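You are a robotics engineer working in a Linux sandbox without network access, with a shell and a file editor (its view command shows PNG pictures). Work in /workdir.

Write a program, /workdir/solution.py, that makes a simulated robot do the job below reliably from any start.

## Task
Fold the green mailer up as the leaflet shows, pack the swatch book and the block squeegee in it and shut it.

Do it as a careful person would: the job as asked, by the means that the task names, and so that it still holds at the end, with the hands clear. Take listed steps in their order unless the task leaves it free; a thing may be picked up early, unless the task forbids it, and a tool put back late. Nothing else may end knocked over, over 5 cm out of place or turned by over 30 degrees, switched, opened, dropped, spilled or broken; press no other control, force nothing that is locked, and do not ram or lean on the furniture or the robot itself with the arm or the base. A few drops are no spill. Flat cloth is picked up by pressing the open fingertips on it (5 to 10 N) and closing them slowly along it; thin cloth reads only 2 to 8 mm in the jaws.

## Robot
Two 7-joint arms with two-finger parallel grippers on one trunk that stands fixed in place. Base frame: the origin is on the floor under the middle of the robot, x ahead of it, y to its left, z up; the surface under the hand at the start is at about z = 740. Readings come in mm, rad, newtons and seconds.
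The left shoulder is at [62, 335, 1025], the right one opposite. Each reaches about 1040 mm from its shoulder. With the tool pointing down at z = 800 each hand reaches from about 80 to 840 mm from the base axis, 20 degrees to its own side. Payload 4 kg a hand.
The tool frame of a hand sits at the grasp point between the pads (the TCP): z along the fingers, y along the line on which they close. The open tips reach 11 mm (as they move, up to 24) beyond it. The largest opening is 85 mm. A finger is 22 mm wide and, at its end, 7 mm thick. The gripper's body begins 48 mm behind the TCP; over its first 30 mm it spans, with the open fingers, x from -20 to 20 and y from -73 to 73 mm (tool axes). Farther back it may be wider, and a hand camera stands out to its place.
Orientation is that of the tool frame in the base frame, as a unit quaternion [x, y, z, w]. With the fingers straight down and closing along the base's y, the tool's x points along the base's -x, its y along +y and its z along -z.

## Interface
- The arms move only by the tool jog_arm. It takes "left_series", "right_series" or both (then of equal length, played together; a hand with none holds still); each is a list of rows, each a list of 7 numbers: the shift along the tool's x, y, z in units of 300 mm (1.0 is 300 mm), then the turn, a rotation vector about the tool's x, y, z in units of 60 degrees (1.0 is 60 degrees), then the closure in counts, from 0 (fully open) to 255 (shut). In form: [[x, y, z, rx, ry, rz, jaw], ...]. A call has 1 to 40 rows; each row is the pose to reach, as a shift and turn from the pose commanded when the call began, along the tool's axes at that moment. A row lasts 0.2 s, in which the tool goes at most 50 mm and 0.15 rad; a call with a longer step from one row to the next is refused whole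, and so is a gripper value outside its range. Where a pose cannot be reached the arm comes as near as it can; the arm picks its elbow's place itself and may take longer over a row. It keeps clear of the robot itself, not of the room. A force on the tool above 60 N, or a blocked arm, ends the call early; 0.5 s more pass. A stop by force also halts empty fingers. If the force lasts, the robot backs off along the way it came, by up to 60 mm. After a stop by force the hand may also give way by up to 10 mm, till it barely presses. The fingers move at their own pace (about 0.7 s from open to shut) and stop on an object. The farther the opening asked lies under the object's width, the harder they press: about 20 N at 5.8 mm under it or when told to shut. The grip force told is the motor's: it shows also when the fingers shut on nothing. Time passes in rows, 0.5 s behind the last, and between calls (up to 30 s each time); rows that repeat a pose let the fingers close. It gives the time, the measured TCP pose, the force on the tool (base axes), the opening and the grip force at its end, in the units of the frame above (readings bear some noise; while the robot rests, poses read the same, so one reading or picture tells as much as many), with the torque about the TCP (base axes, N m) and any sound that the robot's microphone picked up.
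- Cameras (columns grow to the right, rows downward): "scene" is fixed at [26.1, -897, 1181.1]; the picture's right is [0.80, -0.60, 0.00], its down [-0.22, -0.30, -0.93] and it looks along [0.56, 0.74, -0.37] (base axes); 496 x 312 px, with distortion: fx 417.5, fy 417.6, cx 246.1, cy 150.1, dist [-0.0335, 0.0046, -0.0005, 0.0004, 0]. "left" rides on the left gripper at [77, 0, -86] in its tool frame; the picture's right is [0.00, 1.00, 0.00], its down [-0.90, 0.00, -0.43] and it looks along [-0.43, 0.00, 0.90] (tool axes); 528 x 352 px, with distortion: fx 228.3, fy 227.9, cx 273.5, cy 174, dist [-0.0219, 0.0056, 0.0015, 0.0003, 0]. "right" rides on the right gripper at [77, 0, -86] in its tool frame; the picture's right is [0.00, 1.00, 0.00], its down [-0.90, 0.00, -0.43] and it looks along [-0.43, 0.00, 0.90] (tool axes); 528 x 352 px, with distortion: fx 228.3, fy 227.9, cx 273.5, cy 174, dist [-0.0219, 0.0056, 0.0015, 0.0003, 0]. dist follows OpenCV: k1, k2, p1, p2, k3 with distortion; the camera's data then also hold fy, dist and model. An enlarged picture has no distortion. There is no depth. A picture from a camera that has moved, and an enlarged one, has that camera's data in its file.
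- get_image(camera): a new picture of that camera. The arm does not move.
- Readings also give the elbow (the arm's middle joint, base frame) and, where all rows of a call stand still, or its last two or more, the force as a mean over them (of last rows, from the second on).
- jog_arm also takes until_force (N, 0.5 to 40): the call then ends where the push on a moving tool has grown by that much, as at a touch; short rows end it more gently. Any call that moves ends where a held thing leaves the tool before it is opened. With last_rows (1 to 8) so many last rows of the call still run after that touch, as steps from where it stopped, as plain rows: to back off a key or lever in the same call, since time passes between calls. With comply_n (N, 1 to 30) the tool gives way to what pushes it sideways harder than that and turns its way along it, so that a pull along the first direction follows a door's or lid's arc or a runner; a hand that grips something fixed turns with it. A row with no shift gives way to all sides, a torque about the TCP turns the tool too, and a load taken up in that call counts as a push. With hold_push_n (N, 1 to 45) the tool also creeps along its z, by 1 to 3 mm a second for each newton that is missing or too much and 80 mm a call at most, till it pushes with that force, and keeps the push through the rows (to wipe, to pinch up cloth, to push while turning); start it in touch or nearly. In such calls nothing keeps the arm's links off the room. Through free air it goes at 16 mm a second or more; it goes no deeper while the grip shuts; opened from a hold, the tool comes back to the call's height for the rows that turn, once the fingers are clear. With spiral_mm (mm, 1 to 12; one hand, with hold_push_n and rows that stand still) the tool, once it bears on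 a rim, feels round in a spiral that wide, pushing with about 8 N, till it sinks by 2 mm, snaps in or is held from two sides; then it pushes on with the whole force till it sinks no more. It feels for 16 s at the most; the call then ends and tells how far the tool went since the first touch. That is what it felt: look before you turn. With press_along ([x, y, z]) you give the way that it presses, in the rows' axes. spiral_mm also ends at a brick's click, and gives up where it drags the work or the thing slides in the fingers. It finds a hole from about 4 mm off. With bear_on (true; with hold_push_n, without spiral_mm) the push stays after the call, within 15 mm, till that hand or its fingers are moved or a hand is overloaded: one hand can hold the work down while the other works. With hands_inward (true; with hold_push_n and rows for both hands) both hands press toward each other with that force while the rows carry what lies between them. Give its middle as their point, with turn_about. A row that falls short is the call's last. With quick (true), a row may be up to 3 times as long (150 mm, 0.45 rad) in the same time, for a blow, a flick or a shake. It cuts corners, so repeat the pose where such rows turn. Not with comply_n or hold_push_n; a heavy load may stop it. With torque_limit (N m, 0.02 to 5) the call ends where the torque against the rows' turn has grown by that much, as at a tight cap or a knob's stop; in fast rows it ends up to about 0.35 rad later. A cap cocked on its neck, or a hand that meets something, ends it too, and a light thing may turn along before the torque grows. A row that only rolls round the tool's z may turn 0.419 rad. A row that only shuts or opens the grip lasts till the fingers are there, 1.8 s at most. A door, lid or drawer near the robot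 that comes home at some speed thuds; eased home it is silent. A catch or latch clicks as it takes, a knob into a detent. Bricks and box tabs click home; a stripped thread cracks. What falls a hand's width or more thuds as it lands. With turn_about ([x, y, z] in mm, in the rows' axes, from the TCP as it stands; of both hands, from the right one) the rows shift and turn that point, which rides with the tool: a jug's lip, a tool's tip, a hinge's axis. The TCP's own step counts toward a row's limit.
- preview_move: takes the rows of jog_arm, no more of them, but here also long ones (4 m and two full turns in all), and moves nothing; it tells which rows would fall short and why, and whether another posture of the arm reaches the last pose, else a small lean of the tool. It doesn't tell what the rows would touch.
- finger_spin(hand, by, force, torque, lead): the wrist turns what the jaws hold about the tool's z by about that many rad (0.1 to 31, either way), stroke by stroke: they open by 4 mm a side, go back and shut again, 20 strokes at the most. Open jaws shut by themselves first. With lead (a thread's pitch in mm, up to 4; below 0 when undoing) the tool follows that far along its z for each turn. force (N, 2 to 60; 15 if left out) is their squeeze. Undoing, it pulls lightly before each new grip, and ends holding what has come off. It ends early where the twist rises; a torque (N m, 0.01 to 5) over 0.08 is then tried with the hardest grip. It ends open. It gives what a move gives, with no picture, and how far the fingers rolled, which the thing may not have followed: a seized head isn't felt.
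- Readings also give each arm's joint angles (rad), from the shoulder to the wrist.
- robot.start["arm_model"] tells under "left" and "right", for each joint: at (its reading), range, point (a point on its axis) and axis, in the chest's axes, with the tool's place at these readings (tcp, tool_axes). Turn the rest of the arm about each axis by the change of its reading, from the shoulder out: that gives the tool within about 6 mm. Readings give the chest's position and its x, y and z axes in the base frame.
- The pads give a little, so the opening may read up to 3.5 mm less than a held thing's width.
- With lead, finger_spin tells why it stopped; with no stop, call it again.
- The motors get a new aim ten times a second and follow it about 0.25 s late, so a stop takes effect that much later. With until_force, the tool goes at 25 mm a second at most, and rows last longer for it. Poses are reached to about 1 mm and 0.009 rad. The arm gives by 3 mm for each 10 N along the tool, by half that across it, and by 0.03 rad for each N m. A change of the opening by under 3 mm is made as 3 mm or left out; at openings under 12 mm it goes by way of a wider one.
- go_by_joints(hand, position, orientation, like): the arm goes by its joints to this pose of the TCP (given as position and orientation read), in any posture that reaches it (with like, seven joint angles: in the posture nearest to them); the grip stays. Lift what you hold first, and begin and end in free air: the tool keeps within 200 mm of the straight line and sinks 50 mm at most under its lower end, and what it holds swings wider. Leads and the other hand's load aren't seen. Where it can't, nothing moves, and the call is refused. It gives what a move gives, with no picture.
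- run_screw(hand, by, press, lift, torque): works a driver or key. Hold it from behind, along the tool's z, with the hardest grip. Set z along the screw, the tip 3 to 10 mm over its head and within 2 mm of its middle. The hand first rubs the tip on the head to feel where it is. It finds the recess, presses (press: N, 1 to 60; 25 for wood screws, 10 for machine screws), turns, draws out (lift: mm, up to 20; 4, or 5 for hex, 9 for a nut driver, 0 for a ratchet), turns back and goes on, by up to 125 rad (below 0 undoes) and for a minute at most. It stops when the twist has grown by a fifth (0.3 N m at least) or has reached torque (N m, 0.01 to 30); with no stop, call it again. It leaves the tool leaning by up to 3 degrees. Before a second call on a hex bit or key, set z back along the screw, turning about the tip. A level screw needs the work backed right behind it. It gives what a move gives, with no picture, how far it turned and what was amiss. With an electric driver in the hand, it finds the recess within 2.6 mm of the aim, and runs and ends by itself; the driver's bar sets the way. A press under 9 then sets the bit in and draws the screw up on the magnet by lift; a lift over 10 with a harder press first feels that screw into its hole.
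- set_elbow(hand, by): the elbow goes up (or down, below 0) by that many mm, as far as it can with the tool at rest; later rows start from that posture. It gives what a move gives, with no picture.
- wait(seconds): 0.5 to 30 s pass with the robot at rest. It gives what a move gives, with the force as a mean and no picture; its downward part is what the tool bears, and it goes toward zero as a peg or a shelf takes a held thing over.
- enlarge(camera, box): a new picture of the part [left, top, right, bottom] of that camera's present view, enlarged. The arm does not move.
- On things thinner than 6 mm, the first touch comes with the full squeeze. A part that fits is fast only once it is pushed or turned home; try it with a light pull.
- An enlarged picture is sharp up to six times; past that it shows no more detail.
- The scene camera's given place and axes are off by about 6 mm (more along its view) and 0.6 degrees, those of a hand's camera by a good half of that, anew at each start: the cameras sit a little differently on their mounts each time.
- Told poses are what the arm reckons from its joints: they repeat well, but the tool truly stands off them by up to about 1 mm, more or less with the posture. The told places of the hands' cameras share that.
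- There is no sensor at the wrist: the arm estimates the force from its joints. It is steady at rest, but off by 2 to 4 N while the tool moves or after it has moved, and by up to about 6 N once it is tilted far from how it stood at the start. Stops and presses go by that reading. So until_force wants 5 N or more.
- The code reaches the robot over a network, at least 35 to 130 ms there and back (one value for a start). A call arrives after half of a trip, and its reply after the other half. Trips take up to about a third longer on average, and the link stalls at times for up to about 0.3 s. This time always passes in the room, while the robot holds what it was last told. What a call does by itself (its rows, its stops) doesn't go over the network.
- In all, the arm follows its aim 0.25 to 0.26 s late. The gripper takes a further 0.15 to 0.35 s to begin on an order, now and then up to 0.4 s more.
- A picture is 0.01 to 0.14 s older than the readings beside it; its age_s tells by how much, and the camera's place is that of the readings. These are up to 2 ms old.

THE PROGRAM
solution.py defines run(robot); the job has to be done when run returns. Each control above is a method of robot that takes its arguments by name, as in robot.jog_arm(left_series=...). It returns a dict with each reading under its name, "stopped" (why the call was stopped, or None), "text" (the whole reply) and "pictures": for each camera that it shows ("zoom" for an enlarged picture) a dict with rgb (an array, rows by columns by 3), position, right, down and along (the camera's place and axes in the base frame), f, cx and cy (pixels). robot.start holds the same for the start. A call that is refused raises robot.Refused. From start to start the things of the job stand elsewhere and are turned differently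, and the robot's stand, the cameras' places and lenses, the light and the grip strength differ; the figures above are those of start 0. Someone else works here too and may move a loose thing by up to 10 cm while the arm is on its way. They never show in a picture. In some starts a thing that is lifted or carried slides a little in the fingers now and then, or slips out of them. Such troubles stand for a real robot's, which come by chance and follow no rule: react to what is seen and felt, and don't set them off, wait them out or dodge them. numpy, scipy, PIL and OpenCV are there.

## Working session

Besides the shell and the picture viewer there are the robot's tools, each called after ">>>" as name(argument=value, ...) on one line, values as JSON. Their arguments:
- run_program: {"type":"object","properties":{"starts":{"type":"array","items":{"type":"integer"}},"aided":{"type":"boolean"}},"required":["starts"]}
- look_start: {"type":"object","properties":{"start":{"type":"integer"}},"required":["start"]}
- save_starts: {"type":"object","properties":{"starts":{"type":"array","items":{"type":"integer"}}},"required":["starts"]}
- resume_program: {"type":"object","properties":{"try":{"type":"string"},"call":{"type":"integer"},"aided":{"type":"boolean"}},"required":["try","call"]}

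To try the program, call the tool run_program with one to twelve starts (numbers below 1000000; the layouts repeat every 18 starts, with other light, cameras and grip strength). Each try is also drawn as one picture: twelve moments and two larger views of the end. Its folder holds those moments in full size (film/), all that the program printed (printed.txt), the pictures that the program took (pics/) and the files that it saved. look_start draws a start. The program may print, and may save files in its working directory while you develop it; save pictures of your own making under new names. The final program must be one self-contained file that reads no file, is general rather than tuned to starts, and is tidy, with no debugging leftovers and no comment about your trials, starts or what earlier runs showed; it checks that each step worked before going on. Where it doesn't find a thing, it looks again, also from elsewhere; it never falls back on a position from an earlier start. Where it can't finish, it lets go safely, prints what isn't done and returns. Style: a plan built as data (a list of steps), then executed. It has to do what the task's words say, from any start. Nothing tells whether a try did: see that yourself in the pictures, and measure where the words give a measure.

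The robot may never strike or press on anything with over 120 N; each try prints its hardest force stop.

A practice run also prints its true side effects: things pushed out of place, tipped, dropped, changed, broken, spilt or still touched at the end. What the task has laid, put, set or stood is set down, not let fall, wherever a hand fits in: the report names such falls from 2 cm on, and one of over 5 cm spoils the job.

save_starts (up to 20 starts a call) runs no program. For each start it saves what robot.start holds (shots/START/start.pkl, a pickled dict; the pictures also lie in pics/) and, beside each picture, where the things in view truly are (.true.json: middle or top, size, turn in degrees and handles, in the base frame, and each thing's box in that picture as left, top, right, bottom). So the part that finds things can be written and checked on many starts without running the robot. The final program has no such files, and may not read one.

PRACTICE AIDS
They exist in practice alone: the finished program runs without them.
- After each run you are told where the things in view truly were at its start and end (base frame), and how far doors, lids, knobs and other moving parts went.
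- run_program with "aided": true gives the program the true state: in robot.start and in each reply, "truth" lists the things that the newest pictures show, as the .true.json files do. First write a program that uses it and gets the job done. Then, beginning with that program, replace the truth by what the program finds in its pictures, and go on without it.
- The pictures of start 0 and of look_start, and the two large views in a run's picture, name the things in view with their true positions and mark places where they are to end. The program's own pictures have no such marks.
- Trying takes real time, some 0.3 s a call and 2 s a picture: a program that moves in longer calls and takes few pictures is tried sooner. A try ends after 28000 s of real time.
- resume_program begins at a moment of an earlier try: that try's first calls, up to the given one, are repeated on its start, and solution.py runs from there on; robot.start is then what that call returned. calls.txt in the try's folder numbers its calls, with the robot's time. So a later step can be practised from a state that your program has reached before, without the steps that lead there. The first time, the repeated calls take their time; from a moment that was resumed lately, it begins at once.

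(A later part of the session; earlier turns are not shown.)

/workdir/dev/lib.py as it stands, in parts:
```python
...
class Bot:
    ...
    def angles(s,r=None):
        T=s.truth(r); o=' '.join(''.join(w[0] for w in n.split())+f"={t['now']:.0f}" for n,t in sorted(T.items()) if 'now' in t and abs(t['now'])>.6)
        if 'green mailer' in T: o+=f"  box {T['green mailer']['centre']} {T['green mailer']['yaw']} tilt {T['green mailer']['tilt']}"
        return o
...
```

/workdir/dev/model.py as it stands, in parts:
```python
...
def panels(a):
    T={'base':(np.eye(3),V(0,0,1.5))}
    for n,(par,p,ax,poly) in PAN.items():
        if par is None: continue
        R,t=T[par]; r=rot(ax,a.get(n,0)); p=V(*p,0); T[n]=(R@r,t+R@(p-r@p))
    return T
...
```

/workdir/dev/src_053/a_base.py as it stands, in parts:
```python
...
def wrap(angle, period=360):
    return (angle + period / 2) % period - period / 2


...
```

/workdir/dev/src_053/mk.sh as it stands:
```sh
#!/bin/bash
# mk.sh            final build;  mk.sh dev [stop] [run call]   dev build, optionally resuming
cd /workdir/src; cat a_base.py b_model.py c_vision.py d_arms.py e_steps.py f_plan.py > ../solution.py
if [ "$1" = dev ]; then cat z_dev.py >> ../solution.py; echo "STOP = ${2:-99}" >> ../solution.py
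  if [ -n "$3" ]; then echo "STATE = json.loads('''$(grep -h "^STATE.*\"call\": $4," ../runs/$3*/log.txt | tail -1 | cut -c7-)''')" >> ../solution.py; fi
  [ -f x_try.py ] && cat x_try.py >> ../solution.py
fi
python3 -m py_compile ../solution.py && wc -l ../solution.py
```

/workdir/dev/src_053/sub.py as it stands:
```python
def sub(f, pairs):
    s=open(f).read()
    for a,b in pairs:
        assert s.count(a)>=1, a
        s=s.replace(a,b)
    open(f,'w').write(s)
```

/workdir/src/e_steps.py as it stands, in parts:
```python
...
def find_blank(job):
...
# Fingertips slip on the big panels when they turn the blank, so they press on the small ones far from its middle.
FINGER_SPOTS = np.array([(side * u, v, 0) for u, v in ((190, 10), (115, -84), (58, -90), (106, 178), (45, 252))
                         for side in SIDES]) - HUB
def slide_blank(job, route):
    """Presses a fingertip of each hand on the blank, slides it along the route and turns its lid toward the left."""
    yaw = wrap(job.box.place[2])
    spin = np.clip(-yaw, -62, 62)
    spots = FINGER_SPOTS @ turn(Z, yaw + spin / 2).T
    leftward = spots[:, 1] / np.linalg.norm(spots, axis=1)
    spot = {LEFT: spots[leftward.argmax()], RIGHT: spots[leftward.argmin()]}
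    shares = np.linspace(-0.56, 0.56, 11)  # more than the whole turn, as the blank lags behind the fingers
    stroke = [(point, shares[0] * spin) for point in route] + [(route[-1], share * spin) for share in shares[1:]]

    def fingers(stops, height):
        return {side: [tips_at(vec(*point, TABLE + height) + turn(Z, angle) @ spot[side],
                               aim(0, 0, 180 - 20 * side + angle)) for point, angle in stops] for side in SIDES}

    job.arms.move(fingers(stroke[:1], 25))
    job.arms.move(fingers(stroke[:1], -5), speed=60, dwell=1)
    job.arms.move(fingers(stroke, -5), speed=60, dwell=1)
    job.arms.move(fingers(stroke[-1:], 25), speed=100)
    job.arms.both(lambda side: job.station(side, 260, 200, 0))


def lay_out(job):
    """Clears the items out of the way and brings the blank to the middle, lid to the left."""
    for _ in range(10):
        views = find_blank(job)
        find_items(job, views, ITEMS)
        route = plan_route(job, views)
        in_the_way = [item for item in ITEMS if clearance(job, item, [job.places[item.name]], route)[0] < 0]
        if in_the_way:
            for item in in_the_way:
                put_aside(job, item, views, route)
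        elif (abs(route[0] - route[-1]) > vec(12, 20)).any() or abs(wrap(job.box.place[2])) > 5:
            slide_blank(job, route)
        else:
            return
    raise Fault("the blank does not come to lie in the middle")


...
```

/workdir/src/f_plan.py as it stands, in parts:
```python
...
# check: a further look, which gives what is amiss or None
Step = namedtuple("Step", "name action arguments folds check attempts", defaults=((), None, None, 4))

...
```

```bash
cd /workdir/src; python3 - <<'E'
from sub import sub
sub('e_steps.py', [
('''((190, 10), (115, -84)''', '''((186, 0), (115, -84)'''),
('''    """Presses a fingertip of each hand on the blank, slides it along the route and turns its lid toward the left."""
    yaw = wrap(job.box.place[2])
    spin = np.clip(-yaw, -62, 62)
''', '''    """With a fingertip of each hand, slides the blank a stretch along the route, or turns its lid toward the left.

    The blank lags behind the fingers by a fifth, so a stroke is kept short enough for them to stay on their panels.
    """
    yaw = wrap(job.box.place[2])
    way = np.linalg.norm(route - route[[0, 0, 1, 2]], axis=1).cumsum()
    path = np.transpose([np.interp(np.linspace(0, min(way[-1], 140), 8), way, values) for values in route.T])
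    spin = np.clip(-yaw, -50, 50) if way[-1] < 60 else 0
'''),
('''    shares = np.linspace(-0.56, 0.56, 11)  # more than the whole turn, as the blank lags behind the fingers
    stroke = [(point, shares[0] * spin) for point in route] + [(route[-1], share * spin) for share in shares[1:]]
''', '''    angles = np.linspace(-0.6, 0.6, 11) * spin
    stroke = [(point, angles[0]) for point in path] + [(path[-1], angle) for angle in angles[1:] if spin]
'''),
('''    for _ in range(10):
        views = find_blank(job)''', '''    for _ in range(14):
        views = find_blank(job)'''),
])
sub('f_plan.py', [("defaults=((), None, None, 4)", "defaults=((), None, None, 5)")])
E
./mk.sh dev
```

```text
1416 ../solution.py
```

>>> run_program(starts=[100,101,102,103,104,105,106,107,108,109,110,111], aided=true)

```text
start 100: the program ran to its end; ended at 630 s after 327 calls; force stops 0; side effects: none; picture: runs/065_start100/film.png
truly, at the start (base frame, mm): green mailer middle [399.0, 21.0, 741.0], turned -124.0 degrees; swatch book middle [410.0, 265.0, 749.0], turned -144.0 degrees; green mailer inside top [402.0, 18.0, 743.0], turned -124.0 degrees; block squeegee middle [481.0, -297.0, 748.0], turned 146.0 degrees; green mailer right lid wing middle [484.0, -163.0, 741.0], turned to 0.0 degrees (shut 90.0, open 0.0); green mailer left inner wall middle [505.0, 179.0, 741.0], turned to 0.0 degrees (shut 90.0, open 0.0); green mailer lid middle [542.0, -75.0, 741.0], turned to -0.0 degrees (shut 90.0, open 0.0); green mailer right back ear middle [406.0, -123.0, 741.0], turned to 0.0 degrees (shut 90.0, open 0.0); green mailer tuck flap middle [610.0, -121.0, 741.0], turned to -0.0 degrees (shut 90.0, open 0.0); green mailer left wall top middle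 [487.0, 152.0, 741.0], turned to 0.0 degrees (shut 90.0, open 0.0); green mailer left front ear middle [392.0, 164.0, 741.0], turned to -0.0 degrees (shut 90.0, open 0.0); green mailer left outer wall middle [468.0, 124.0, 741.0], turned to -0.0 degrees (shut 90.0, open 0.0); green mailer back wall middle [471.0, -28.0, 741.0], turned to -0.0 degrees (shut 90.0, open 0.0); green mailer right outer wall middle [330.0, -82.0, 741.0], turned to -0.0 degrees (shut 90.0, open 0.0); green mailer left back ear middle [534.0, 68.0, 741.0], turned to 0.0 degrees (shut 90.0, open 0.0); green mailer right wall top middle [311.0, -111.0, 741.0], turned to 0.0 degrees (shut 90.0, open 0.0)
truly, at the end (base frame, mm): green mailer right wall top middle [470.0, -93.0, 802.0], turned to 92.4 degrees (shut 90.0, open 0.0); green mailer left wall top middle [470.0, 88.0, 802.0], turned to 91.8 degrees (shut 90.0, open 0.0); green mailer right outer wall middle [470.0, -96.0, 772.0], turned to 89.6 degrees (shut 90.0, open 0.0); green mailer right lid wing middle [471.0, -85.0, 778.0], turned to 89.1 degrees (shut 90.0, open 0.0); green mailer left outer wall middle [470.0, 91.0, 772.0], turned to 89.6 degrees (shut 90.0, open 0.0); green mailer right inner wall middle [470.0, -89.0, 772.0], turned to 86.9 degrees (shut 90.0, open 0.0); green mailer left lid wing middle [471.0, 79.0, 778.0], turned to 90.0 degrees (shut 90.0, open 0.0); green mailer left inner wall middle [470.0, 84.0, 772.0], turned to 87.5 degrees (shut 90.0, open 0.0); green mailer lid middle [471.0, -3.0, 800.0], turned to 91.3 degrees (shut 90.0, open 0.0); green mailer back wall middle [526.0, -2.0, 772.0], turned to 91.0 degrees (shut 90.0, open 0.0); green mailer front wall middle [413.0, -3.0, 772.0], turned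 to 89.3 degrees (shut 90.0, open 0.0); leaflet middle [834.0, -49.0, 873.0], turned -81.0 degrees; ball of twine middle [845.0, 420.0, 775.0], turned -90.0 degrees
truly, parts that move: green mailer right lid wing turns from 90 (shut) to 0 (open) degrees: 0 at the start, -0.5 to 172 on the way, 89.1 at the end; green mailer left inner wall turns from 90 (shut) to 0 (open) degrees: 0 at the start, 0 to 109.5 on the way, 87.5 at the end; green mailer lid turns from 90 (shut) to 0 (open) degrees: -0 at the start, -72.6 to 91.4 on the way, 91.3 at the end; green mailer right back ear turns from 90 (shut) to 0 (open) degrees: 0 at the start, -76.9 to 172 on the way, 89.5 at the end; green mailer tuck flap turns from 90 (shut) to 0 (open) degrees: -0 at the start, -21.9 to 125.9 on the way, 88.2 at the end; green mailer left wall top turns from 90 (shut) to 0 (open) degrees: 0 at the start, -0.4 to 99.1 on the way, 91.8 at the end; green mailer left front ear turns from 90 (shut) to 0 (open) degrees: -0 at the start, -67.2 to 172 on the way, 89.5 at the end; green mailer left outer wall turns from 90 (shut) to 0 (open) degrees: -0 at the start, -4.4 to 90.4 on the way, 89.6 at the end
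DONE

start 101: the program ran to its end; ended at 709 s after 359 calls; force stops 0; side effects: none; picture: runs/065_start101/film.png
truly, at the start (base frame, mm): green mailer middle [447.0, 11.0, 741.0], turned -95.0 degrees; swatch book middle [493.0, 353.0, 749.0], turned 81.0 degrees; green mailer inside top [451.0, 10.0, 743.0], turned -95.0 degrees; block squeegee middle [668.0, -388.0, 748.0], turned 161.0 degrees; green mailer left inner wall middle [465.0, 201.0, 741.0], turned to 0.0 degrees (shut 90.0, open 0.0); green mailer left wall top middle [462.0, 168.0, 741.0], turned to 0.0 degrees (shut 90.0, open 0.0); green mailer left outer wall middle [458.0, 134.0, 741.0], turned to -0.0 degrees (shut 90.0, open 0.0); green mailer left back ear middle [543.0, 117.0, 741.0], turned to 0.0 degrees (shut 90.0, open 0.0); green mailer left lid wing middle [629.0, 98.0, 741.0], turned to 0.0 degrees (shut 90.0, open 0.0); green mailer left front ear middle [372.0, 133.0, 741.0], turned to -0.0 degrees (shut 90.0, open 0.0); green mailer back wall middle [533.0, 2.0, 741.0], turned to -0.0 degrees (shut 90.0, open 0.0); green mailer right wall top middle [432.0, -146.0, 741.0], turned to 0.0 degrees (shut 90.0, open 0.0); green mailer right inner wall middle [428.0, -180.0, 741.0], turned to 0.0 degrees (shut 90.0, open 0.0); green mailer right outer wall middle [435.0, -113.0, 741.0], turned to -0.0 degrees (shut 90.0, open 0.0); green mailer lid middle [618.0, -6.0, 741.0], turned to -0.0 degrees (shut 90.0, open 0.0); green mailer front wall middle [360.0, 19.0, 741.0], turned to 0.0 degrees (shut 90.0, open 0.0)
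truly, at the end (base frame, mm): green mailer right wall top middle [464.0, -96.0, 802.0], turned to 92.5 degrees (shut 90.0, open 0.0); green mailer left wall top middle [461.0, 85.0, 802.0], turned to 92.3 degrees (shut 90.0, open 0.0); green mailer right outer wall middle [464.0, -99.0, 772.0], turned to 89.6 degrees (shut 90.0, open 0.0); green mailer right lid wing middle [465.0, -88.0, 778.0], turned to 89.1 degrees (shut 90.0, open 0.0); green mailer right inner wall middle [464.0, -92.0, 772.0], turned to 86.8 degrees (shut 90.0, open 0.0); green mailer left outer wall middle [461.0, 88.0, 772.0], turned to 89.6 degrees (shut 90.0, open 0.0); green mailer left lid wing middle [462.0, 76.0, 778.0], turned to 91.5 degrees (shut 90.0, open 0.0); green mailer left inner wall middle [461.0, 81.0, 772.0], turned to 87.1 degrees (shut 90.0, open 0.0); green mailer lid middle [463.0, -5.0, 800.0], turned to 91.4 degrees (shut 90.0, open 0.0); green mailer back wall middle [519.0, -4.0, 772.0], turned to 91.0 degrees (shut 90.0, open 0.0); green mailer front wall middle [406.0, -7.0, 772.0], turned to 89.4 degrees (shut 90.0, open 0.0); leaflet middle [824.0, -47.0, 873.0], turned -95.0 degrees
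truly, parts that move: green mailer left inner wall turns from 90 (shut) to 0 (open) degrees: 0 at the start, -0.2 to 109.1 on the way, 87.1 at the end; green mailer left wall top turns from 90 (shut) to 0 (open) degrees: 0 at the start, -0.2 to 99.1 on the way, 92.3 at the end; green mailer left outer wall turns from 90 (shut) to 0 (open) degrees: -0 at the start, -4.8 to 90.4 on the way, 89.6 at the end; green mailer left back ear turns from 90 (shut) to 0 (open) degrees: 0 at the start, -76.4 to 172 on the way, 89.5 at the end; green mailer left lid wing turns from 90 (shut) to 0 (open) degrees: 0 at the start, -0.3 to 172 on the way, 91.5 at the end; green mailer left front ear turns from 90 (shut) to 0 (open) degrees: -0 at the start, -71.2 to 172 on the way, 89.5 at the end; green mailer back wall turns from 90 (shut) to 0 (open) degrees: -0 at the start, -0.1 to 162.1 on the way, 91 at the end; green mailer right wall top turns from 90 (shut) to 0 (open) degrees: 0 at the start, -0.3 to 98.9 on the way, 92.5 at the end
pack the block squeegee: the load slipped out of the fingers
DONE

start 102: the program ran to its end; ended at 653 s after 328 calls; force stops 0; side effects: none; picture: runs/065_start102/film.png
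truly, at the start (base frame, mm): green mailer middle [382.0, 126.0, 741.0], turned -105.0 degrees; swatch book middle [371.0, 424.0, 749.0], turned -172.0 degrees; green mailer inside top [386.0, 125.0, 743.0], turned -105.0 degrees; block squeegee middle [481.0, -176.0, 748.0], turned 90.0 degrees; green mailer right wall top middle [340.0, -26.0, 741.0], turned to 0.0 degrees (shut 90.0, open 0.0); green mailer right outer wall middle [349.0, 6.0, 741.0], turned to -0.0 degrees (shut 90.0, open 0.0); green mailer right inner wall middle [332.0, -58.0, 741.0], turned to 0.0 degrees (shut 90.0, open 0.0); green mailer right back ear middle [434.0, -7.0, 741.0], turned to 0.0 degrees (shut 90.0, open 0.0); green mailer right front ear middle [269.0, 38.0, 741.0], turned to -0.0 degrees (shut 90.0, open 0.0); green mailer right lid wing middle [522.0, -21.0, 741.0], turned to 0.0 degrees (shut 90.0, open 0.0); green mailer back wall middle [466.0, 103.0, 741.0], turned to -0.0 degrees (shut 90.0, open 0.0); green mailer front wall middle [299.0, 149.0, 741.0], turned to 0.0 degrees (shut 90.0, open 0.0); green mailer lid middle [549.0, 80.0, 741.0], turned to -0.0 degrees (shut 90.0, open 0.0); green mailer left inner wall middle [433.0, 310.0, 741.0], turned to 0.0 degrees (shut 90.0, open 0.0); green mailer left wall top middle [424.0, 278.0, 741.0], turned to 0.0 degrees (shut 90.0, open 0.0); green mailer tuck flap middle [627.0, 59.0, 741.0], turned to -0.0 degrees (shut 90.0, open 0.0)
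truly, at the end (base frame, mm): green mailer right wall top middle [471.0, -98.0, 802.0], turned to 92.6 degrees (shut 90.0, open 0.0); green mailer left wall top middle [468.0, 82.0, 802.0], turned to 92.0 degrees (shut 90.0, open 0.0); green mailer right outer wall middle [471.0, -101.0, 772.0], turned to 89.6 degrees (shut 90.0, open 0.0); green mailer right lid wing middle [471.0, -90.0, 778.0], turned to 89.2 degrees (shut 90.0, open 0.0); green mailer right inner wall middle [471.0, -94.0, 772.0], turned to 86.7 degrees (shut 90.0, open 0.0); green mailer left outer wall middle [468.0, 86.0, 772.0], turned to 89.6 degrees (shut 90.0, open 0.0); green mailer left lid wing middle [469.0, 74.0, 778.0], turned to 90.9 degrees (shut 90.0, open 0.0); green mailer left inner wall middle [468.0, 78.0, 772.0], turned to 87.3 degrees (shut 90.0, open 0.0); green mailer lid middle [470.0, -8.0, 800.0], turned to 91.3 degrees (shut 90.0, open 0.0); green mailer front wall middle [413.0, -9.0, 772.0], turned to 89.3 degrees (shut 90.0, open 0.0); green mailer back wall middle [525.0, -7.0, 772.0], turned to 91.1 degrees (shut 90.0, open 0.0); leaflet middle [814.0, 15.0, 873.0], turned -80.0 degrees
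truly, parts that move: green mailer right wall top turns from 90 (shut) to 0 (open) degrees: 0 at the start, -0.5 to 99 on the way, 92.6 at the end; green mailer right outer wall turns from 90 (shut) to 0 (open) degrees: -0 at the start, -0.1 to 90.4 on the way, 89.6 at the end; green mailer right inner wall turns from 90 (shut) to 0 (open) degrees: 0 at the start, 0 to 109.1 on the way, 86.7 at the end; green mailer right back ear turns from 90 (shut) to 0 (open) degrees: 0 at the start, -76.6 to 172 on the way, 89.5 at the end; green mailer right front ear turns from 90 (shut) to 0 (open) degrees: -0 at the start, -66.5 to 172 on the way, 89.5 at the end; green mailer right lid wing turns from 90 (shut) to 0 (open) degrees: 0 at the start, -0.8 to 172 on the way, 89.2 at the end; green mailer back wall turns from 90 (shut) to 0 (open) degrees: -0 at the start, -0.1 to 162.1 on the way, 91.1 at the end; green mailer front wall turns from 90 (shut) to 0 (open) degrees: 0 at the start, 0 to 157.6 on the way, 89.3 at the end
DONE

start 103: the program ran to its end; ended at 713 s after 350 calls; force stops 0; side effects: none; picture: runs/065_start103/film.png
truly, at the start (base frame, mm): green mailer middle [537.0, -61.0, 741.0], turned 163.0 degrees; swatch book middle [691.0, 203.0, 749.0], turned -74.0 degrees; green mailer inside top [536.0, -64.0, 743.0], turned 163.0 degrees; block squeegee middle [591.0, -355.0, 748.0], turned -117.0 degrees; green mailer front wall middle [563.0, 22.0, 741.0], turned to 0.0 degrees (shut 90.0, open 0.0); green mailer right front ear middle [453.0, 55.0, 741.0], turned to -0.0 degrees (shut 90.0, open 0.0); green mailer right outer wall middle [419.0, -24.0, 741.0], turned to -0.0 degrees (shut 90.0, open 0.0);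 green mailer left front ear middle [672.0, -13.0, 741.0], turned to -0.0 degrees (shut 90.0, open 0.0); green mailer right wall top middle [386.0, -14.0, 741.0], turned to 0.0 degrees (shut 90.0, open 0.0); green mailer tuck flap middle [461.0, -303.0, 741.0], turned to -0.0 degrees (shut 90.0, open 0.0); green mailer right inner wall middle [354.0, -4.0, 741.0], turned to 0.0 degrees (shut 90.0, open 0.0); green mailer lid middle [486.0, -225.0, 741.0], turned to -0.0 degrees (shut 90.0, open 0.0); green mailer right lid wing middle [386.0, -195.0, 741.0], turned to 0.0 degrees (shut 90.0, open 0.0); green mailer left outer wall middle [655.0, -97.0, 741.0], turned to -0.0 degrees (shut 90.0, open 0.0); green mailer left lid wing middle [585.0, -257.0, 741.0], turned to 0.0 degrees (shut 90.0, open 0.0); green mailer back wall middle [511.0, -144.0, 741.0], turned to -0.0 degrees (shut 90.0, open 0.0)
truly, at the end (base frame, mm): green mailer left wall top middle [487.0, 94.0, 802.0], turned to 92.1 degrees (shut 90.0, open 0.0); green mailer right wall top middle [493.0, -87.0, 802.0], turned to 90.4 degrees (shut 90.0, open 0.0); green mailer left outer wall middle [487.0, 97.0, 772.0], turned to 89.6 degrees (shut 90.0, open 0.0); green mailer left lid wing middle [488.0, 85.0, 778.0], turned to 92.4 degrees (shut 90.0, open 0.0); green mailer right outer wall middle [493.0, -90.0, 772.0], turned to 89.6 degrees (shut 90.0, open 0.0); green mailer left inner wall middle [487.0, 90.0, 772.0], turned to 87.3 degrees (shut 90.0, open 0.0); green mailer right lid wing middle [494.0, -79.0, 778.0], turned to 89.1 degrees (shut 90.0, open 0.0); green mailer right inner wall middle [493.0, -83.0, 772.0], turned to 88.9 degrees (shut 90.0, open 0.0); green mailer lid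 middle [491.0, 3.0, 800.0], turned to 91.5 degrees (shut 90.0, open 0.0); green mailer front wall middle [433.0, 1.0, 772.0], turned to 89.4 degrees (shut 90.0, open 0.0); green mailer back wall middle [546.0, 6.0, 772.0], turned to 90.9 degrees (shut 90.0, open 0.0)
truly, parts that move: green mailer front wall turns from 90 (shut) to 0 (open) degrees: 0 at the start, 0 to 159.5 on the way, 89.4 at the end; green mailer right front ear turns from 90 (shut) to 0 (open) degrees: -0 at the start, -72.6 to 172 on the way, 89.6 at the end; green mailer right outer wall turns from 90 (shut) to 0 (open) degrees: -0 at the start, -0.1 to 90.4 on the way, 89.6 at the end; green mailer left front ear turns from 90 (shut) to 0 (open) degrees: -0 at the start, -72.6 to 172 on the way, 89.5 at the end; green mailer right wall top turns from 90 (shut) to 0 (open) degrees: 0 at the start, -0.3 to 98.9 on the way, 90.4 at the end; green mailer tuck flap turns from 90 (shut) to 0 (open) degrees: -0 at the start, -21.7 to 123.1 on the way, 88.1 at the end; green mailer right inner wall turns from 90 (shut) to 0 (open) degrees: 0 at the start, 0 to 109.2 on the way, 88.9 at the end; green mailer lid turns from 90 (shut) to 0 (open) degrees: -0 at the start, -72.3 to 91.5 on the way, 91.5 at the end
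DONE

start 104: the program ran to its end; ended at 641 s after 337 calls; force stops 0; side effects: none; picture: runs/065_start104/film.png
truly, at the start (base frame, mm): green mailer middle [500.0, -185.0, 741.0], turned 142.0 degrees; swatch book middle [506.0, 159.0, 749.0], turned 7.0 degrees; green mailer inside top [498.0, -189.0, 743.0], turned 142.0 degrees; block squeegee middle [545.0, -457.0, 748.0], turned -60.0 degrees; green mailer right inner wall middle [350.0, -68.0, 741.0], turned to 0.0 degrees (shut 90.0, open 0.0); green mailer right wall top middle [376.0, -88.0, 741.0], turned to 0.0 degrees (shut 90.0, open 0.0); green mailer right front ear middle [463.0, -47.0, 741.0], turned to -0.0 degrees (shut 90.0, open 0.0); green mailer left lid wing middle [476.0, -386.0, 741.0], turned to 0.0 degrees (shut 90.0, open 0.0); green mailer right outer wall middle [403.0, -109.0, 741.0], turned to -0.0 degrees (shut 90.0, open 0.0); green mailer left back ear middle [538.0, -324.0, 741.0], turned to 0.0 degrees (shut 90.0, open 0.0); green mailer right back ear middle [357.0, -182.0, 741.0], turned to 0.0 degrees (shut 90.0, open 0.0); green mailer tuck flap middle [344.0, -386.0, 741.0], turned to -0.0 degrees (shut 90.0, open 0.0); green mailer front wall middle [554.0, -117.0, 741.0], turned to 0.0 degrees (shut 90.0, open 0.0); green mailer lid middle [394.0, -321.0, 741.0], turned to -0.0 degrees (shut 90.0, open 0.0); green mailer left inner wall middle [651.0, -303.0, 741.0], turned to 0.0 degrees (shut 90.0, open 0.0); green mailer left wall top middle [625.0, -283.0, 741.0], turned to 0.0 degrees (shut 90.0, open 0.0)
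truly, at the end (base frame, mm): green mailer middle [478.0, 0.0, 741.0], turned -88.0 degrees; swatch book middle [477.0, 0.0, 752.0], turned 92.0 degrees; green mailer inside top [482.0, 0.0, 743.0], turned -88.0 degrees; block squeegee middle [477.0, 1.0, 769.0], turned -88.0 degrees; green mailer left lid wing middle [545.0, 107.0, 856.0], turned to -0.2 degrees (shut 90.0, open 0.0); green mailer right lid wing middle [552.0, -102.0, 856.0], turned to 0.1 degrees (shut 90.0, open 0.0); green mailer left wall top middle [475.0, 90.0, 802.0], turned to 93.0 degrees (shut 90.0, open 0.0); green mailer right wall top middle [481.0, -90.0, 802.0], turned to 92.5 degrees (shut 90.0, open 0.0); green mailer left outer wall middle [474.0, 94.0, 772.0], turned to 89.6 degrees (shut 90.0, open 0.0); green mailer right outer wall middle [481.0, -93.0, 772.0], turned to 89.6 degrees (shut 90.0, open 0.0); green mailer right front ear middle [449.0, -91.0, 771.0], turned to 89.5 degrees (shut 90.0, open 0.0); green mailer left inner wall middle [475.0, 87.0, 772.0], turned to 86.3 degrees (shut 90.0, open 0.0); green mailer right inner wall middle [481.0, -86.0, 772.0], turned to 86.9 degrees (shut 90.0, open 0.0); green mailer left front ear middle [443.0, 89.0, 771.0], turned to 89.5 degrees (shut 90.0, open 0.0); green mailer right back ear middle [512.0, -89.0, 770.0], turned to 89.5 degrees (shut 90.0, open 0.0); green mailer tuck flap middle [544.0, 3.0, 925.0], turned to 66.0 degrees (shut 90.0, open 0.0)
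truly, parts that move: green mailer right inner wall turns from 90 (shut) to 0 (open) degrees: 0 at the start, 0 to 109.4 on the way, 86.9 at the end; green mailer right wall top turns from 90 (shut) to 0 (open) degrees: 0 at the start, -0.3 to 98.7 on the way, 92.5 at the end; green mailer right front ear turns from 90 (shut) to 0 (open) degrees: -0 at the start, -71.8 to 172 on the way, 89.5 at the end; green mailer left lid wing turns from 90 (shut) to 0 (open) degrees: 0 at the start, -0.4 to 1.1 on the way, -0.2 at the end; green mailer right outer wall turns from 90 (shut) to 0 (open) degrees: -0 at the start, -0.2 to 90.4 on the way, 89.6 at the end; green mailer left back ear turns from 90 (shut) to 0 (open) degrees: 0 at the start, -76.2 to 172 on the way, 89.5 at the end; green mailer right back ear turns from 90 (shut) to 0 (open) degrees: 0 at the start, -76.2 to 172 on the way, 89.5 at the end; green mailer tuck flap turns from 90 (shut) to 0 (open) degrees: -0 at the start, -22.5 to 124.3 on the way, 66 at the end
Gave up: the mailer is not seen in a shape that is known. at fold the flap

start 105: the program ran to its end; ended at 672 s after 347 calls; force stops 0; side effects: none; picture: runs/065_start105/film.png
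truly, at the start (base frame, mm): green mailer middle [512.0, -19.0, 741.0], turned -151.0 degrees; swatch book middle [459.0, 327.0, 749.0], turned 0.0 degrees; green mailer inside top [514.0, -22.0, 743.0], turned -151.0 degrees; block squeegee middle [380.0, -216.0, 748.0], turned 27.0 degrees; green mailer right lid wing middle [505.0, -221.0, 741.0], turned to 0.0 degrees (shut 90.0, open 0.0); green mailer right back ear middle [453.0, -150.0, 741.0], turned to 0.0 degrees (shut 90.0, open 0.0); green mailer lid middle [596.0, -170.0, 741.0], turned to -0.0 degrees (shut 90.0, open 0.0); green mailer back wall middle [554.0, -95.0, 741.0], turned to -0.0 degrees (shut 90.0, open 0.0); green mailer tuck flap middle [635.0, -241.0, 741.0], turned to -0.0 degrees (shut 90.0, open 0.0); green mailer right outer wall middle [404.0, -79.0, 741.0], turned to -0.0 degrees (shut 90.0, open 0.0); green mailer right wall top middle [374.0, -96.0, 741.0], turned to 0.0 degrees (shut 90.0, open 0.0); green mailer right inner wall middle [345.0, -112.0, 741.0], turned to 0.0 degrees (shut 90.0, open 0.0); green mailer left lid wing middle [687.0, -120.0, 741.0], turned to 0.0 degrees (shut 90.0, open 0.0); green mailer left front ear middle [571.0, 112.0, 741.0], turned to -0.0 degrees (shut 90.0, open 0.0); green mailer left back ear middle [654.0, -38.0, 741.0], turned to 0.0 degrees (shut 90.0, open 0.0); green mailer right front ear middle [370.0, 0.0, 741.0], turned to -0.0 degrees (shut 90.0, open 0.0)
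truly, at the end (base frame, mm): green mailer right wall top middle [487.0, -92.0, 802.0], turned to 93.0 degrees (shut 90.0, open 0.0); green mailer left wall top middle [482.0, 88.0, 802.0], turned to 91.5 degrees (shut 90.0, open 0.0); green mailer right outer wall middle [487.0, -96.0, 772.0], turned to 89.6 degrees (shut 90.0, open 0.0); green mailer left outer wall middle [482.0, 91.0, 772.0], turned to 89.6 degrees (shut 90.0, open 0.0); green mailer right lid wing middle [488.0, -84.0, 778.0], turned to 89.2 degrees (shut 90.0, open 0.0); green mailer right inner wall middle [487.0, -89.0, 772.0], turned to 86.3 degrees (shut 90.0, open 0.0); green mailer left lid wing middle [483.0, 79.0, 778.0], turned to 91.4 degrees (shut 90.0, open 0.0); green mailer left inner wall middle [482.0, 84.0, 772.0], turned to 87.9 degrees (shut 90.0, open 0.0); green mailer lid middle [485.0, -2.0, 800.0], turned to 91.5 degrees (shut 90.0, open 0.0); green mailer front wall middle [428.0, -4.0, 772.0], turned to 89.5 degrees (shut 90.0, open 0.0); green mailer back wall middle [541.0, -1.0, 772.0], turned to 90.9 degrees (shut 90.0, open 0.0); leaflet middle [865.0, -89.0, 873.0], turned -102.0 degrees
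truly, parts that move: green mailer right lid wing turns from 90 (shut) to 0 (open) degrees: 0 at the start, -0.3 to 172 on the way, 89.2 at the end; green mailer right back ear turns from 90 (shut) to 0 (open) degrees: 0 at the start, -77.1 to 172 on the way, 89.5 at the end; green mailer lid turns from 90 (shut) to 0 (open) degrees: -0 at the start, -72.3 to 91.5 on the way, 91.5 at the end; green mailer back wall turns from 90 (shut) to 0 (open) degrees: -0 at the start, -0.1 to 162.4 on the way, 90.9 at the end; green mailer tuck flap turns from 90 (shut) to 0 (open) degrees: -0 at the start, -22 to 124.1 on the way, 88.1 at the end; green mailer right outer wall turns from 90 (shut) to 0 (open) degrees: -0 at the start, -0.1 to 90.4 on the way, 89.6 at the end; green mailer right wall top turns from 90 (shut) to 0 (open) degrees: 0 at the start, -0.2 to 99.2 on the way, 93 at the end; green mailer right inner wall turns from 90 (shut) to 0 (open) degrees: 0 at the start, 0 to 108.6 on the way, 86.3 at the end
DONE

start 106: the program ran to its end; ended at 671 s after 339 calls; force stops 0; side effects: none; picture: runs/065_start106/film.png
truly, at the start (base frame, mm): green mailer middle [507.0, -89.0, 741.0], turned -130.0 degrees; swatch book middle [479.0, 248.0, 749.0], turned -156.0 degrees; green mailer inside top [510.0, -92.0, 743.0], turned -130.0 degrees; block squeegee middle [491.0, -388.0, 748.0], turned -11.0 degrees; green mailer right back ear middle [498.0, -232.0, 741.0], turned to 0.0 degrees (shut 90.0, open 0.0); green mailer right wall top middle [404.0, -210.0, 741.0], turned to 0.0 degrees (shut 90.0, open 0.0); green mailer right inner wall middle [383.0, -235.0, 741.0], turned to 0.0 degrees (shut 90.0, open 0.0); green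 mailer right outer wall middle [426.0, -184.0, 741.0], turned to -0.0 degrees (shut 90.0, open 0.0); green mailer right lid wing middle [571.0, -281.0, 741.0], turned to 0.0 degrees (shut 90.0, open 0.0); green mailer back wall middle [573.0, -146.0, 741.0], turned to -0.0 degrees (shut 90.0, open 0.0); green mailer left front ear middle [516.0, 54.0, 741.0], turned to -0.0 degrees (shut 90.0, open 0.0); green mailer right front ear middle [367.0, -121.0, 741.0], turned to -0.0 degrees (shut 90.0, open 0.0); green mailer lid middle [638.0, -201.0, 741.0], turned to -0.0 degrees (shut 90.0, open 0.0); green mailer front wall middle [441.0, -33.0, 741.0], turned to 0.0 degrees (shut 90.0, open 0.0); green mailer left outer wall middle [587.0, 5.0, 741.0], turned to -0.0 degrees (shut 90.0, open 0.0); green mailer left wall top middle [609.0, 31.0, 741.0], turned to 0.0 degrees (shut 90.0, open 0.0)
truly, at the end (base frame, mm): green mailer right wall top middle [483.0, -93.0, 802.0], turned to 93.3 degrees (shut 90.0, open 0.0); green mailer left wall top middle [487.0, 87.0, 803.0], turned to 90.4 degrees (shut 90.0, open 0.0); green mailer right outer wall middle [483.0, -97.0, 772.0], turned to 89.6 degrees (shut 90.0, open 0.0); green mailer right lid wing middle [484.0, -86.0, 778.0], turned to 89.1 degrees (shut 90.0, open 0.0); green mailer left outer wall middle [487.0, 90.0, 772.0], turned to 89.5 degrees (shut 90.0, open 0.0); green mailer right inner wall middle [483.0, -90.0, 772.0], turned to 86.0 degrees (shut 90.0, open 0.0); green mailer left lid wing middle [488.0, 78.0, 778.0], turned to 90.6 degrees (shut 90.0, open 0.0); green mailer left inner wall middle [487.0, 83.0, 772.0], turned to 89.0 degrees (shut 90.0, open 0.0); green mailer lid middle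 [486.0, -3.0, 800.0], turned to 91.5 degrees (shut 90.0, open 0.0); green mailer front wall middle [428.0, -2.0, 772.0], turned to 89.4 degrees (shut 90.0, open 0.0); green mailer back wall middle [541.0, -4.0, 772.0], turned to 90.9 degrees (shut 90.0, open 0.0)
truly, parts that move: green mailer right back ear turns from 90 (shut) to 0 (open) degrees: 0 at the start, -76.4 to 172 on the way, 89.5 at the end; green mailer right wall top turns from 90 (shut) to 0 (open) degrees: 0 at the start, -0.4 to 98.5 on the way, 93.3 at the end; green mailer right inner wall turns from 90 (shut) to 0 (open) degrees: 0 at the start, 0 to 109.2 on the way, 86 at the end; green mailer right outer wall turns from 90 (shut) to 0 (open) degrees: -0 at the start, -0.1 to 90.4 on the way, 89.6 at the end; green mailer right lid wing turns from 90 (shut) to 0 (open) degrees: 0 at the start, -0.4 to 172 on the way, 89.1 at the end; green mailer back wall turns from 90 (shut) to 0 (open) degrees: -0 at the start, -0 to 162.1 on the way, 90.9 at the end; green mailer left front ear turns from 90 (shut) to 0 (open) degrees: -0 at the start, -70.4 to 172 on the way, 89.5 at the end; green mailer right front ear turns from 90 (shut) to 0 (open) degrees: -0 at the start, -70.4 to 172 on the way, 89.5 at the end
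DONE

start 107: the program ran to its end; ended at 578 s after 296 calls; force stops 0; side effects: none; picture: runs/065_start107/film.png
truly, at the start (base frame, mm): green mailer middle [489.0, -51.0, 741.0], turned 4.0 degrees; swatch book middle [388.0, 311.0, 749.0], turned -108.0 degrees; green mailer inside top [488.0, -47.0, 743.0], turned 4.0 degrees; block squeegee middle [587.0, -277.0, 748.0], turned -56.0 degrees; green mailer lid middle [476.0, 121.0, 741.0], turned to -0.0 degrees (shut 90.0, open 0.0); green mailer left lid wing middle [372.0, 115.0, 741.0], turned to 0.0 degrees (shut 90.0, open 0.0); green mailer tuck flap middle [470.0, 203.0, 741.0], turned to -0.0 degrees (shut 90.0, open 0.0); green mailer back wall middle [482.0, 36.0, 741.0], turned to -0.0 degrees (shut 90.0, open 0.0); green mailer left back ear middle [368.0, 27.0, 741.0], turned to 0.0 degrees (shut 90.0, open 0.0); green mailer right lid wing middle [580.0, 130.0, 741.0], turned to 0.0 degrees (shut 90.0, open 0.0); green mailer front wall middle [495.0, -137.0, 741.0], turned to 0.0 degrees (shut 90.0, open 0.0); green mailer left front ear middle [380.0, -144.0, 741.0], turned to -0.0 degrees (shut 90.0, open 0.0); green mailer right back ear middle [597.0, 43.0, 741.0], turned to 0.0 degrees (shut 90.0, open 0.0); green mailer right front ear middle [609.0, -128.0, 741.0], turned to -0.0 degrees (shut 90.0, open 0.0); green mailer left outer wall middle [365.0, -60.0, 741.0], turned to -0.0 degrees (shut 90.0, open 0.0); green mailer left wall top middle [331.0, -62.0, 741.0], turned to 0.0 degrees (shut 90.0, open 0.0)
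truly, at the end (base frame, mm): green mailer right wall top middle [471.0, -97.0, 802.0], turned to 92.5 degrees (shut 90.0, open 0.0); green mailer left wall top middle [476.0, 83.0, 802.0], turned to 92.5 degrees (shut 90.0, open 0.0); green mailer right outer wall middle [470.0, -101.0, 772.0], turned to 89.6 degrees (shut 90.0, open 0.0); green mailer right lid wing middle [472.0, -90.0, 778.0], turned to 89.1 degrees (shut 90.0, open 0.0); green mailer right inner wall middle [471.0, -94.0, 772.0], turned to 86.8 degrees (shut 90.0, open 0.0); green mailer left outer wall middle [476.0, 86.0, 772.0], turned to 89.6 degrees (shut 90.0, open 0.0); green mailer left lid wing middle [477.0, 74.0, 778.0], turned to 91.8 degrees (shut 90.0, open 0.0); green mailer left inner wall middle [476.0, 79.0, 772.0], turned to 86.8 degrees (shut 90.0, open 0.0); green mailer lid middle [474.0, -7.0, 800.0], turned to 91.4 degrees (shut 90.0, open 0.0); green mailer back wall middle [529.0, -9.0, 772.0], turned to 91.0 degrees (shut 90.0, open 0.0); green mailer front wall middle [417.0, -5.0, 772.0], turned to 89.4 degrees (shut 90.0, open 0.0)
truly, parts that move: green mailer lid turns from 90 (shut) to 0 (open) degrees: -0 at the start, -73.5 to 91.4 on the way, 91.4 at the end; green mailer left lid wing turns from 90 (shut) to 0 (open) degrees: 0 at the start, -3.8 to 172 on the way, 91.8 at the end; green mailer tuck flap turns from 90 (shut) to 0 (open) degrees: -0 at the start, -21.6 to 126.6 on the way, 88.2 at the end; green mailer back wall turns from 90 (shut) to 0 (open) degrees: -0 at the start, -0 to 162.5 on the way, 91 at the end; green mailer left back ear turns from 90 (shut) to 0 (open) degrees: 0 at the start, -78.3 to 172 on the way, 89.5 at the end; green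 mailer right lid wing turns from 90 (shut) to 0 (open) degrees: 0 at the start, 0 to 172 on the way, 89.1 at the end; green mailer front wall turns from 90 (shut) to 0 (open) degrees: 0 at the start, 0 to 158.5 on the way, 89.4 at the end; green mailer left front ear turns from 90 (shut) to 0 (open) degrees: -0 at the start, -69.4 to 172 on the way, 89.5 at the end
DONE

start 108: the program ran to its end; ended at 642 s after 318 calls; force stops 0; side effects: none; picture: runs/065_start108/film.png
truly, at the start (base frame, mm): green mailer middle [499.0, -228.0, 741.0], turned -9.0 degrees; swatch book middle [506.0, 265.0, 749.0], turned -53.0 degrees; green mailer inside top [499.0, -224.0, 743.0], turned -9.0 degrees; block squeegee middle [504.0, -495.0, 748.0], turned -44.0 degrees; green mailer left lid wing middle [422.0, -41.0, 741.0], turned to 0.0 degrees (shut 90.0, open 0.0); green mailer left back ear middle [398.0, -126.0, 741.0], turned to 0.0 degrees (shut 90.0, open 0.0); green mailer lid middle [525.0, -57.0, 741.0], turned to -0.0 degrees (shut 90.0, open 0.0); green mailer tuck flap middle [538.0, 23.0, 741.0], turned to -0.0 degrees (shut 90.0, open 0.0); green mailer front wall middle [486.0, -314.0, 741.0], turned to 0.0 degrees (shut 90.0, open 0.0); green mailer right front ear middle [599.0, -330.0, 741.0], turned to -0.0 degrees (shut 90.0, open 0.0); green mailer back wall middle [512.0, -142.0, 741.0], turned to -0.0 degrees (shut 90.0, open 0.0); green mailer left wall top middle [343.0, -204.0, 741.0], turned to 0.0 degrees (shut 90.0, open 0.0); green mailer left outer wall middle [376.0, -209.0, 741.0], turned to -0.0 degrees (shut 90.0, open 0.0); green mailer left inner wall middle [310.0, -199.0, 741.0], turned to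 0.0 degrees (shut 90.0, open 0.0); green mailer left front ear middle [372.0, -295.0, 741.0], turned to -0.0 degrees (shut 90.0, open 0.0); green mailer right outer wall middle [621.0, -247.0, 741.0], turned to -0.0 degrees (shut 90.0, open 0.0)
truly, at the end (base frame, mm): green mailer right wall top middle [482.0, -94.0, 802.0], turned to 92.4 degrees (shut 90.0, open 0.0); green mailer left wall top middle [472.0, 86.0, 802.0], turned to 92.2 degrees (shut 90.0, open 0.0); green mailer left outer wall middle [472.0, 89.0, 772.0], turned to 89.6 degrees (shut 90.0, open 0.0); green mailer right outer wall middle [483.0, -97.0, 772.0], turned to 89.6 degrees (shut 90.0, open 0.0); green mailer right lid wing middle [483.0, -86.0, 778.0], turned to 89.0 degrees (shut 90.0, open 0.0); green mailer left lid wing middle [473.0, 77.0, 778.0], turned to 92.9 degrees (shut 90.0, open 0.0); green mailer left inner wall middle [472.0, 82.0, 772.0], turned to 87.1 degrees (shut 90.0, open 0.0); green mailer right inner wall middle [482.0, -90.0, 772.0], turned to 86.9 degrees (shut 90.0, open 0.0); green mailer lid middle [478.0, -4.0, 800.0], turned to 91.3 degrees (shut 90.0, open 0.0); green mailer front wall middle [420.0, -7.0, 772.0], turned to 89.3 degrees (shut 90.0, open 0.0); green mailer back wall middle [533.0, -1.0, 772.0], turned to 91.1 degrees (shut 90.0, open 0.0)
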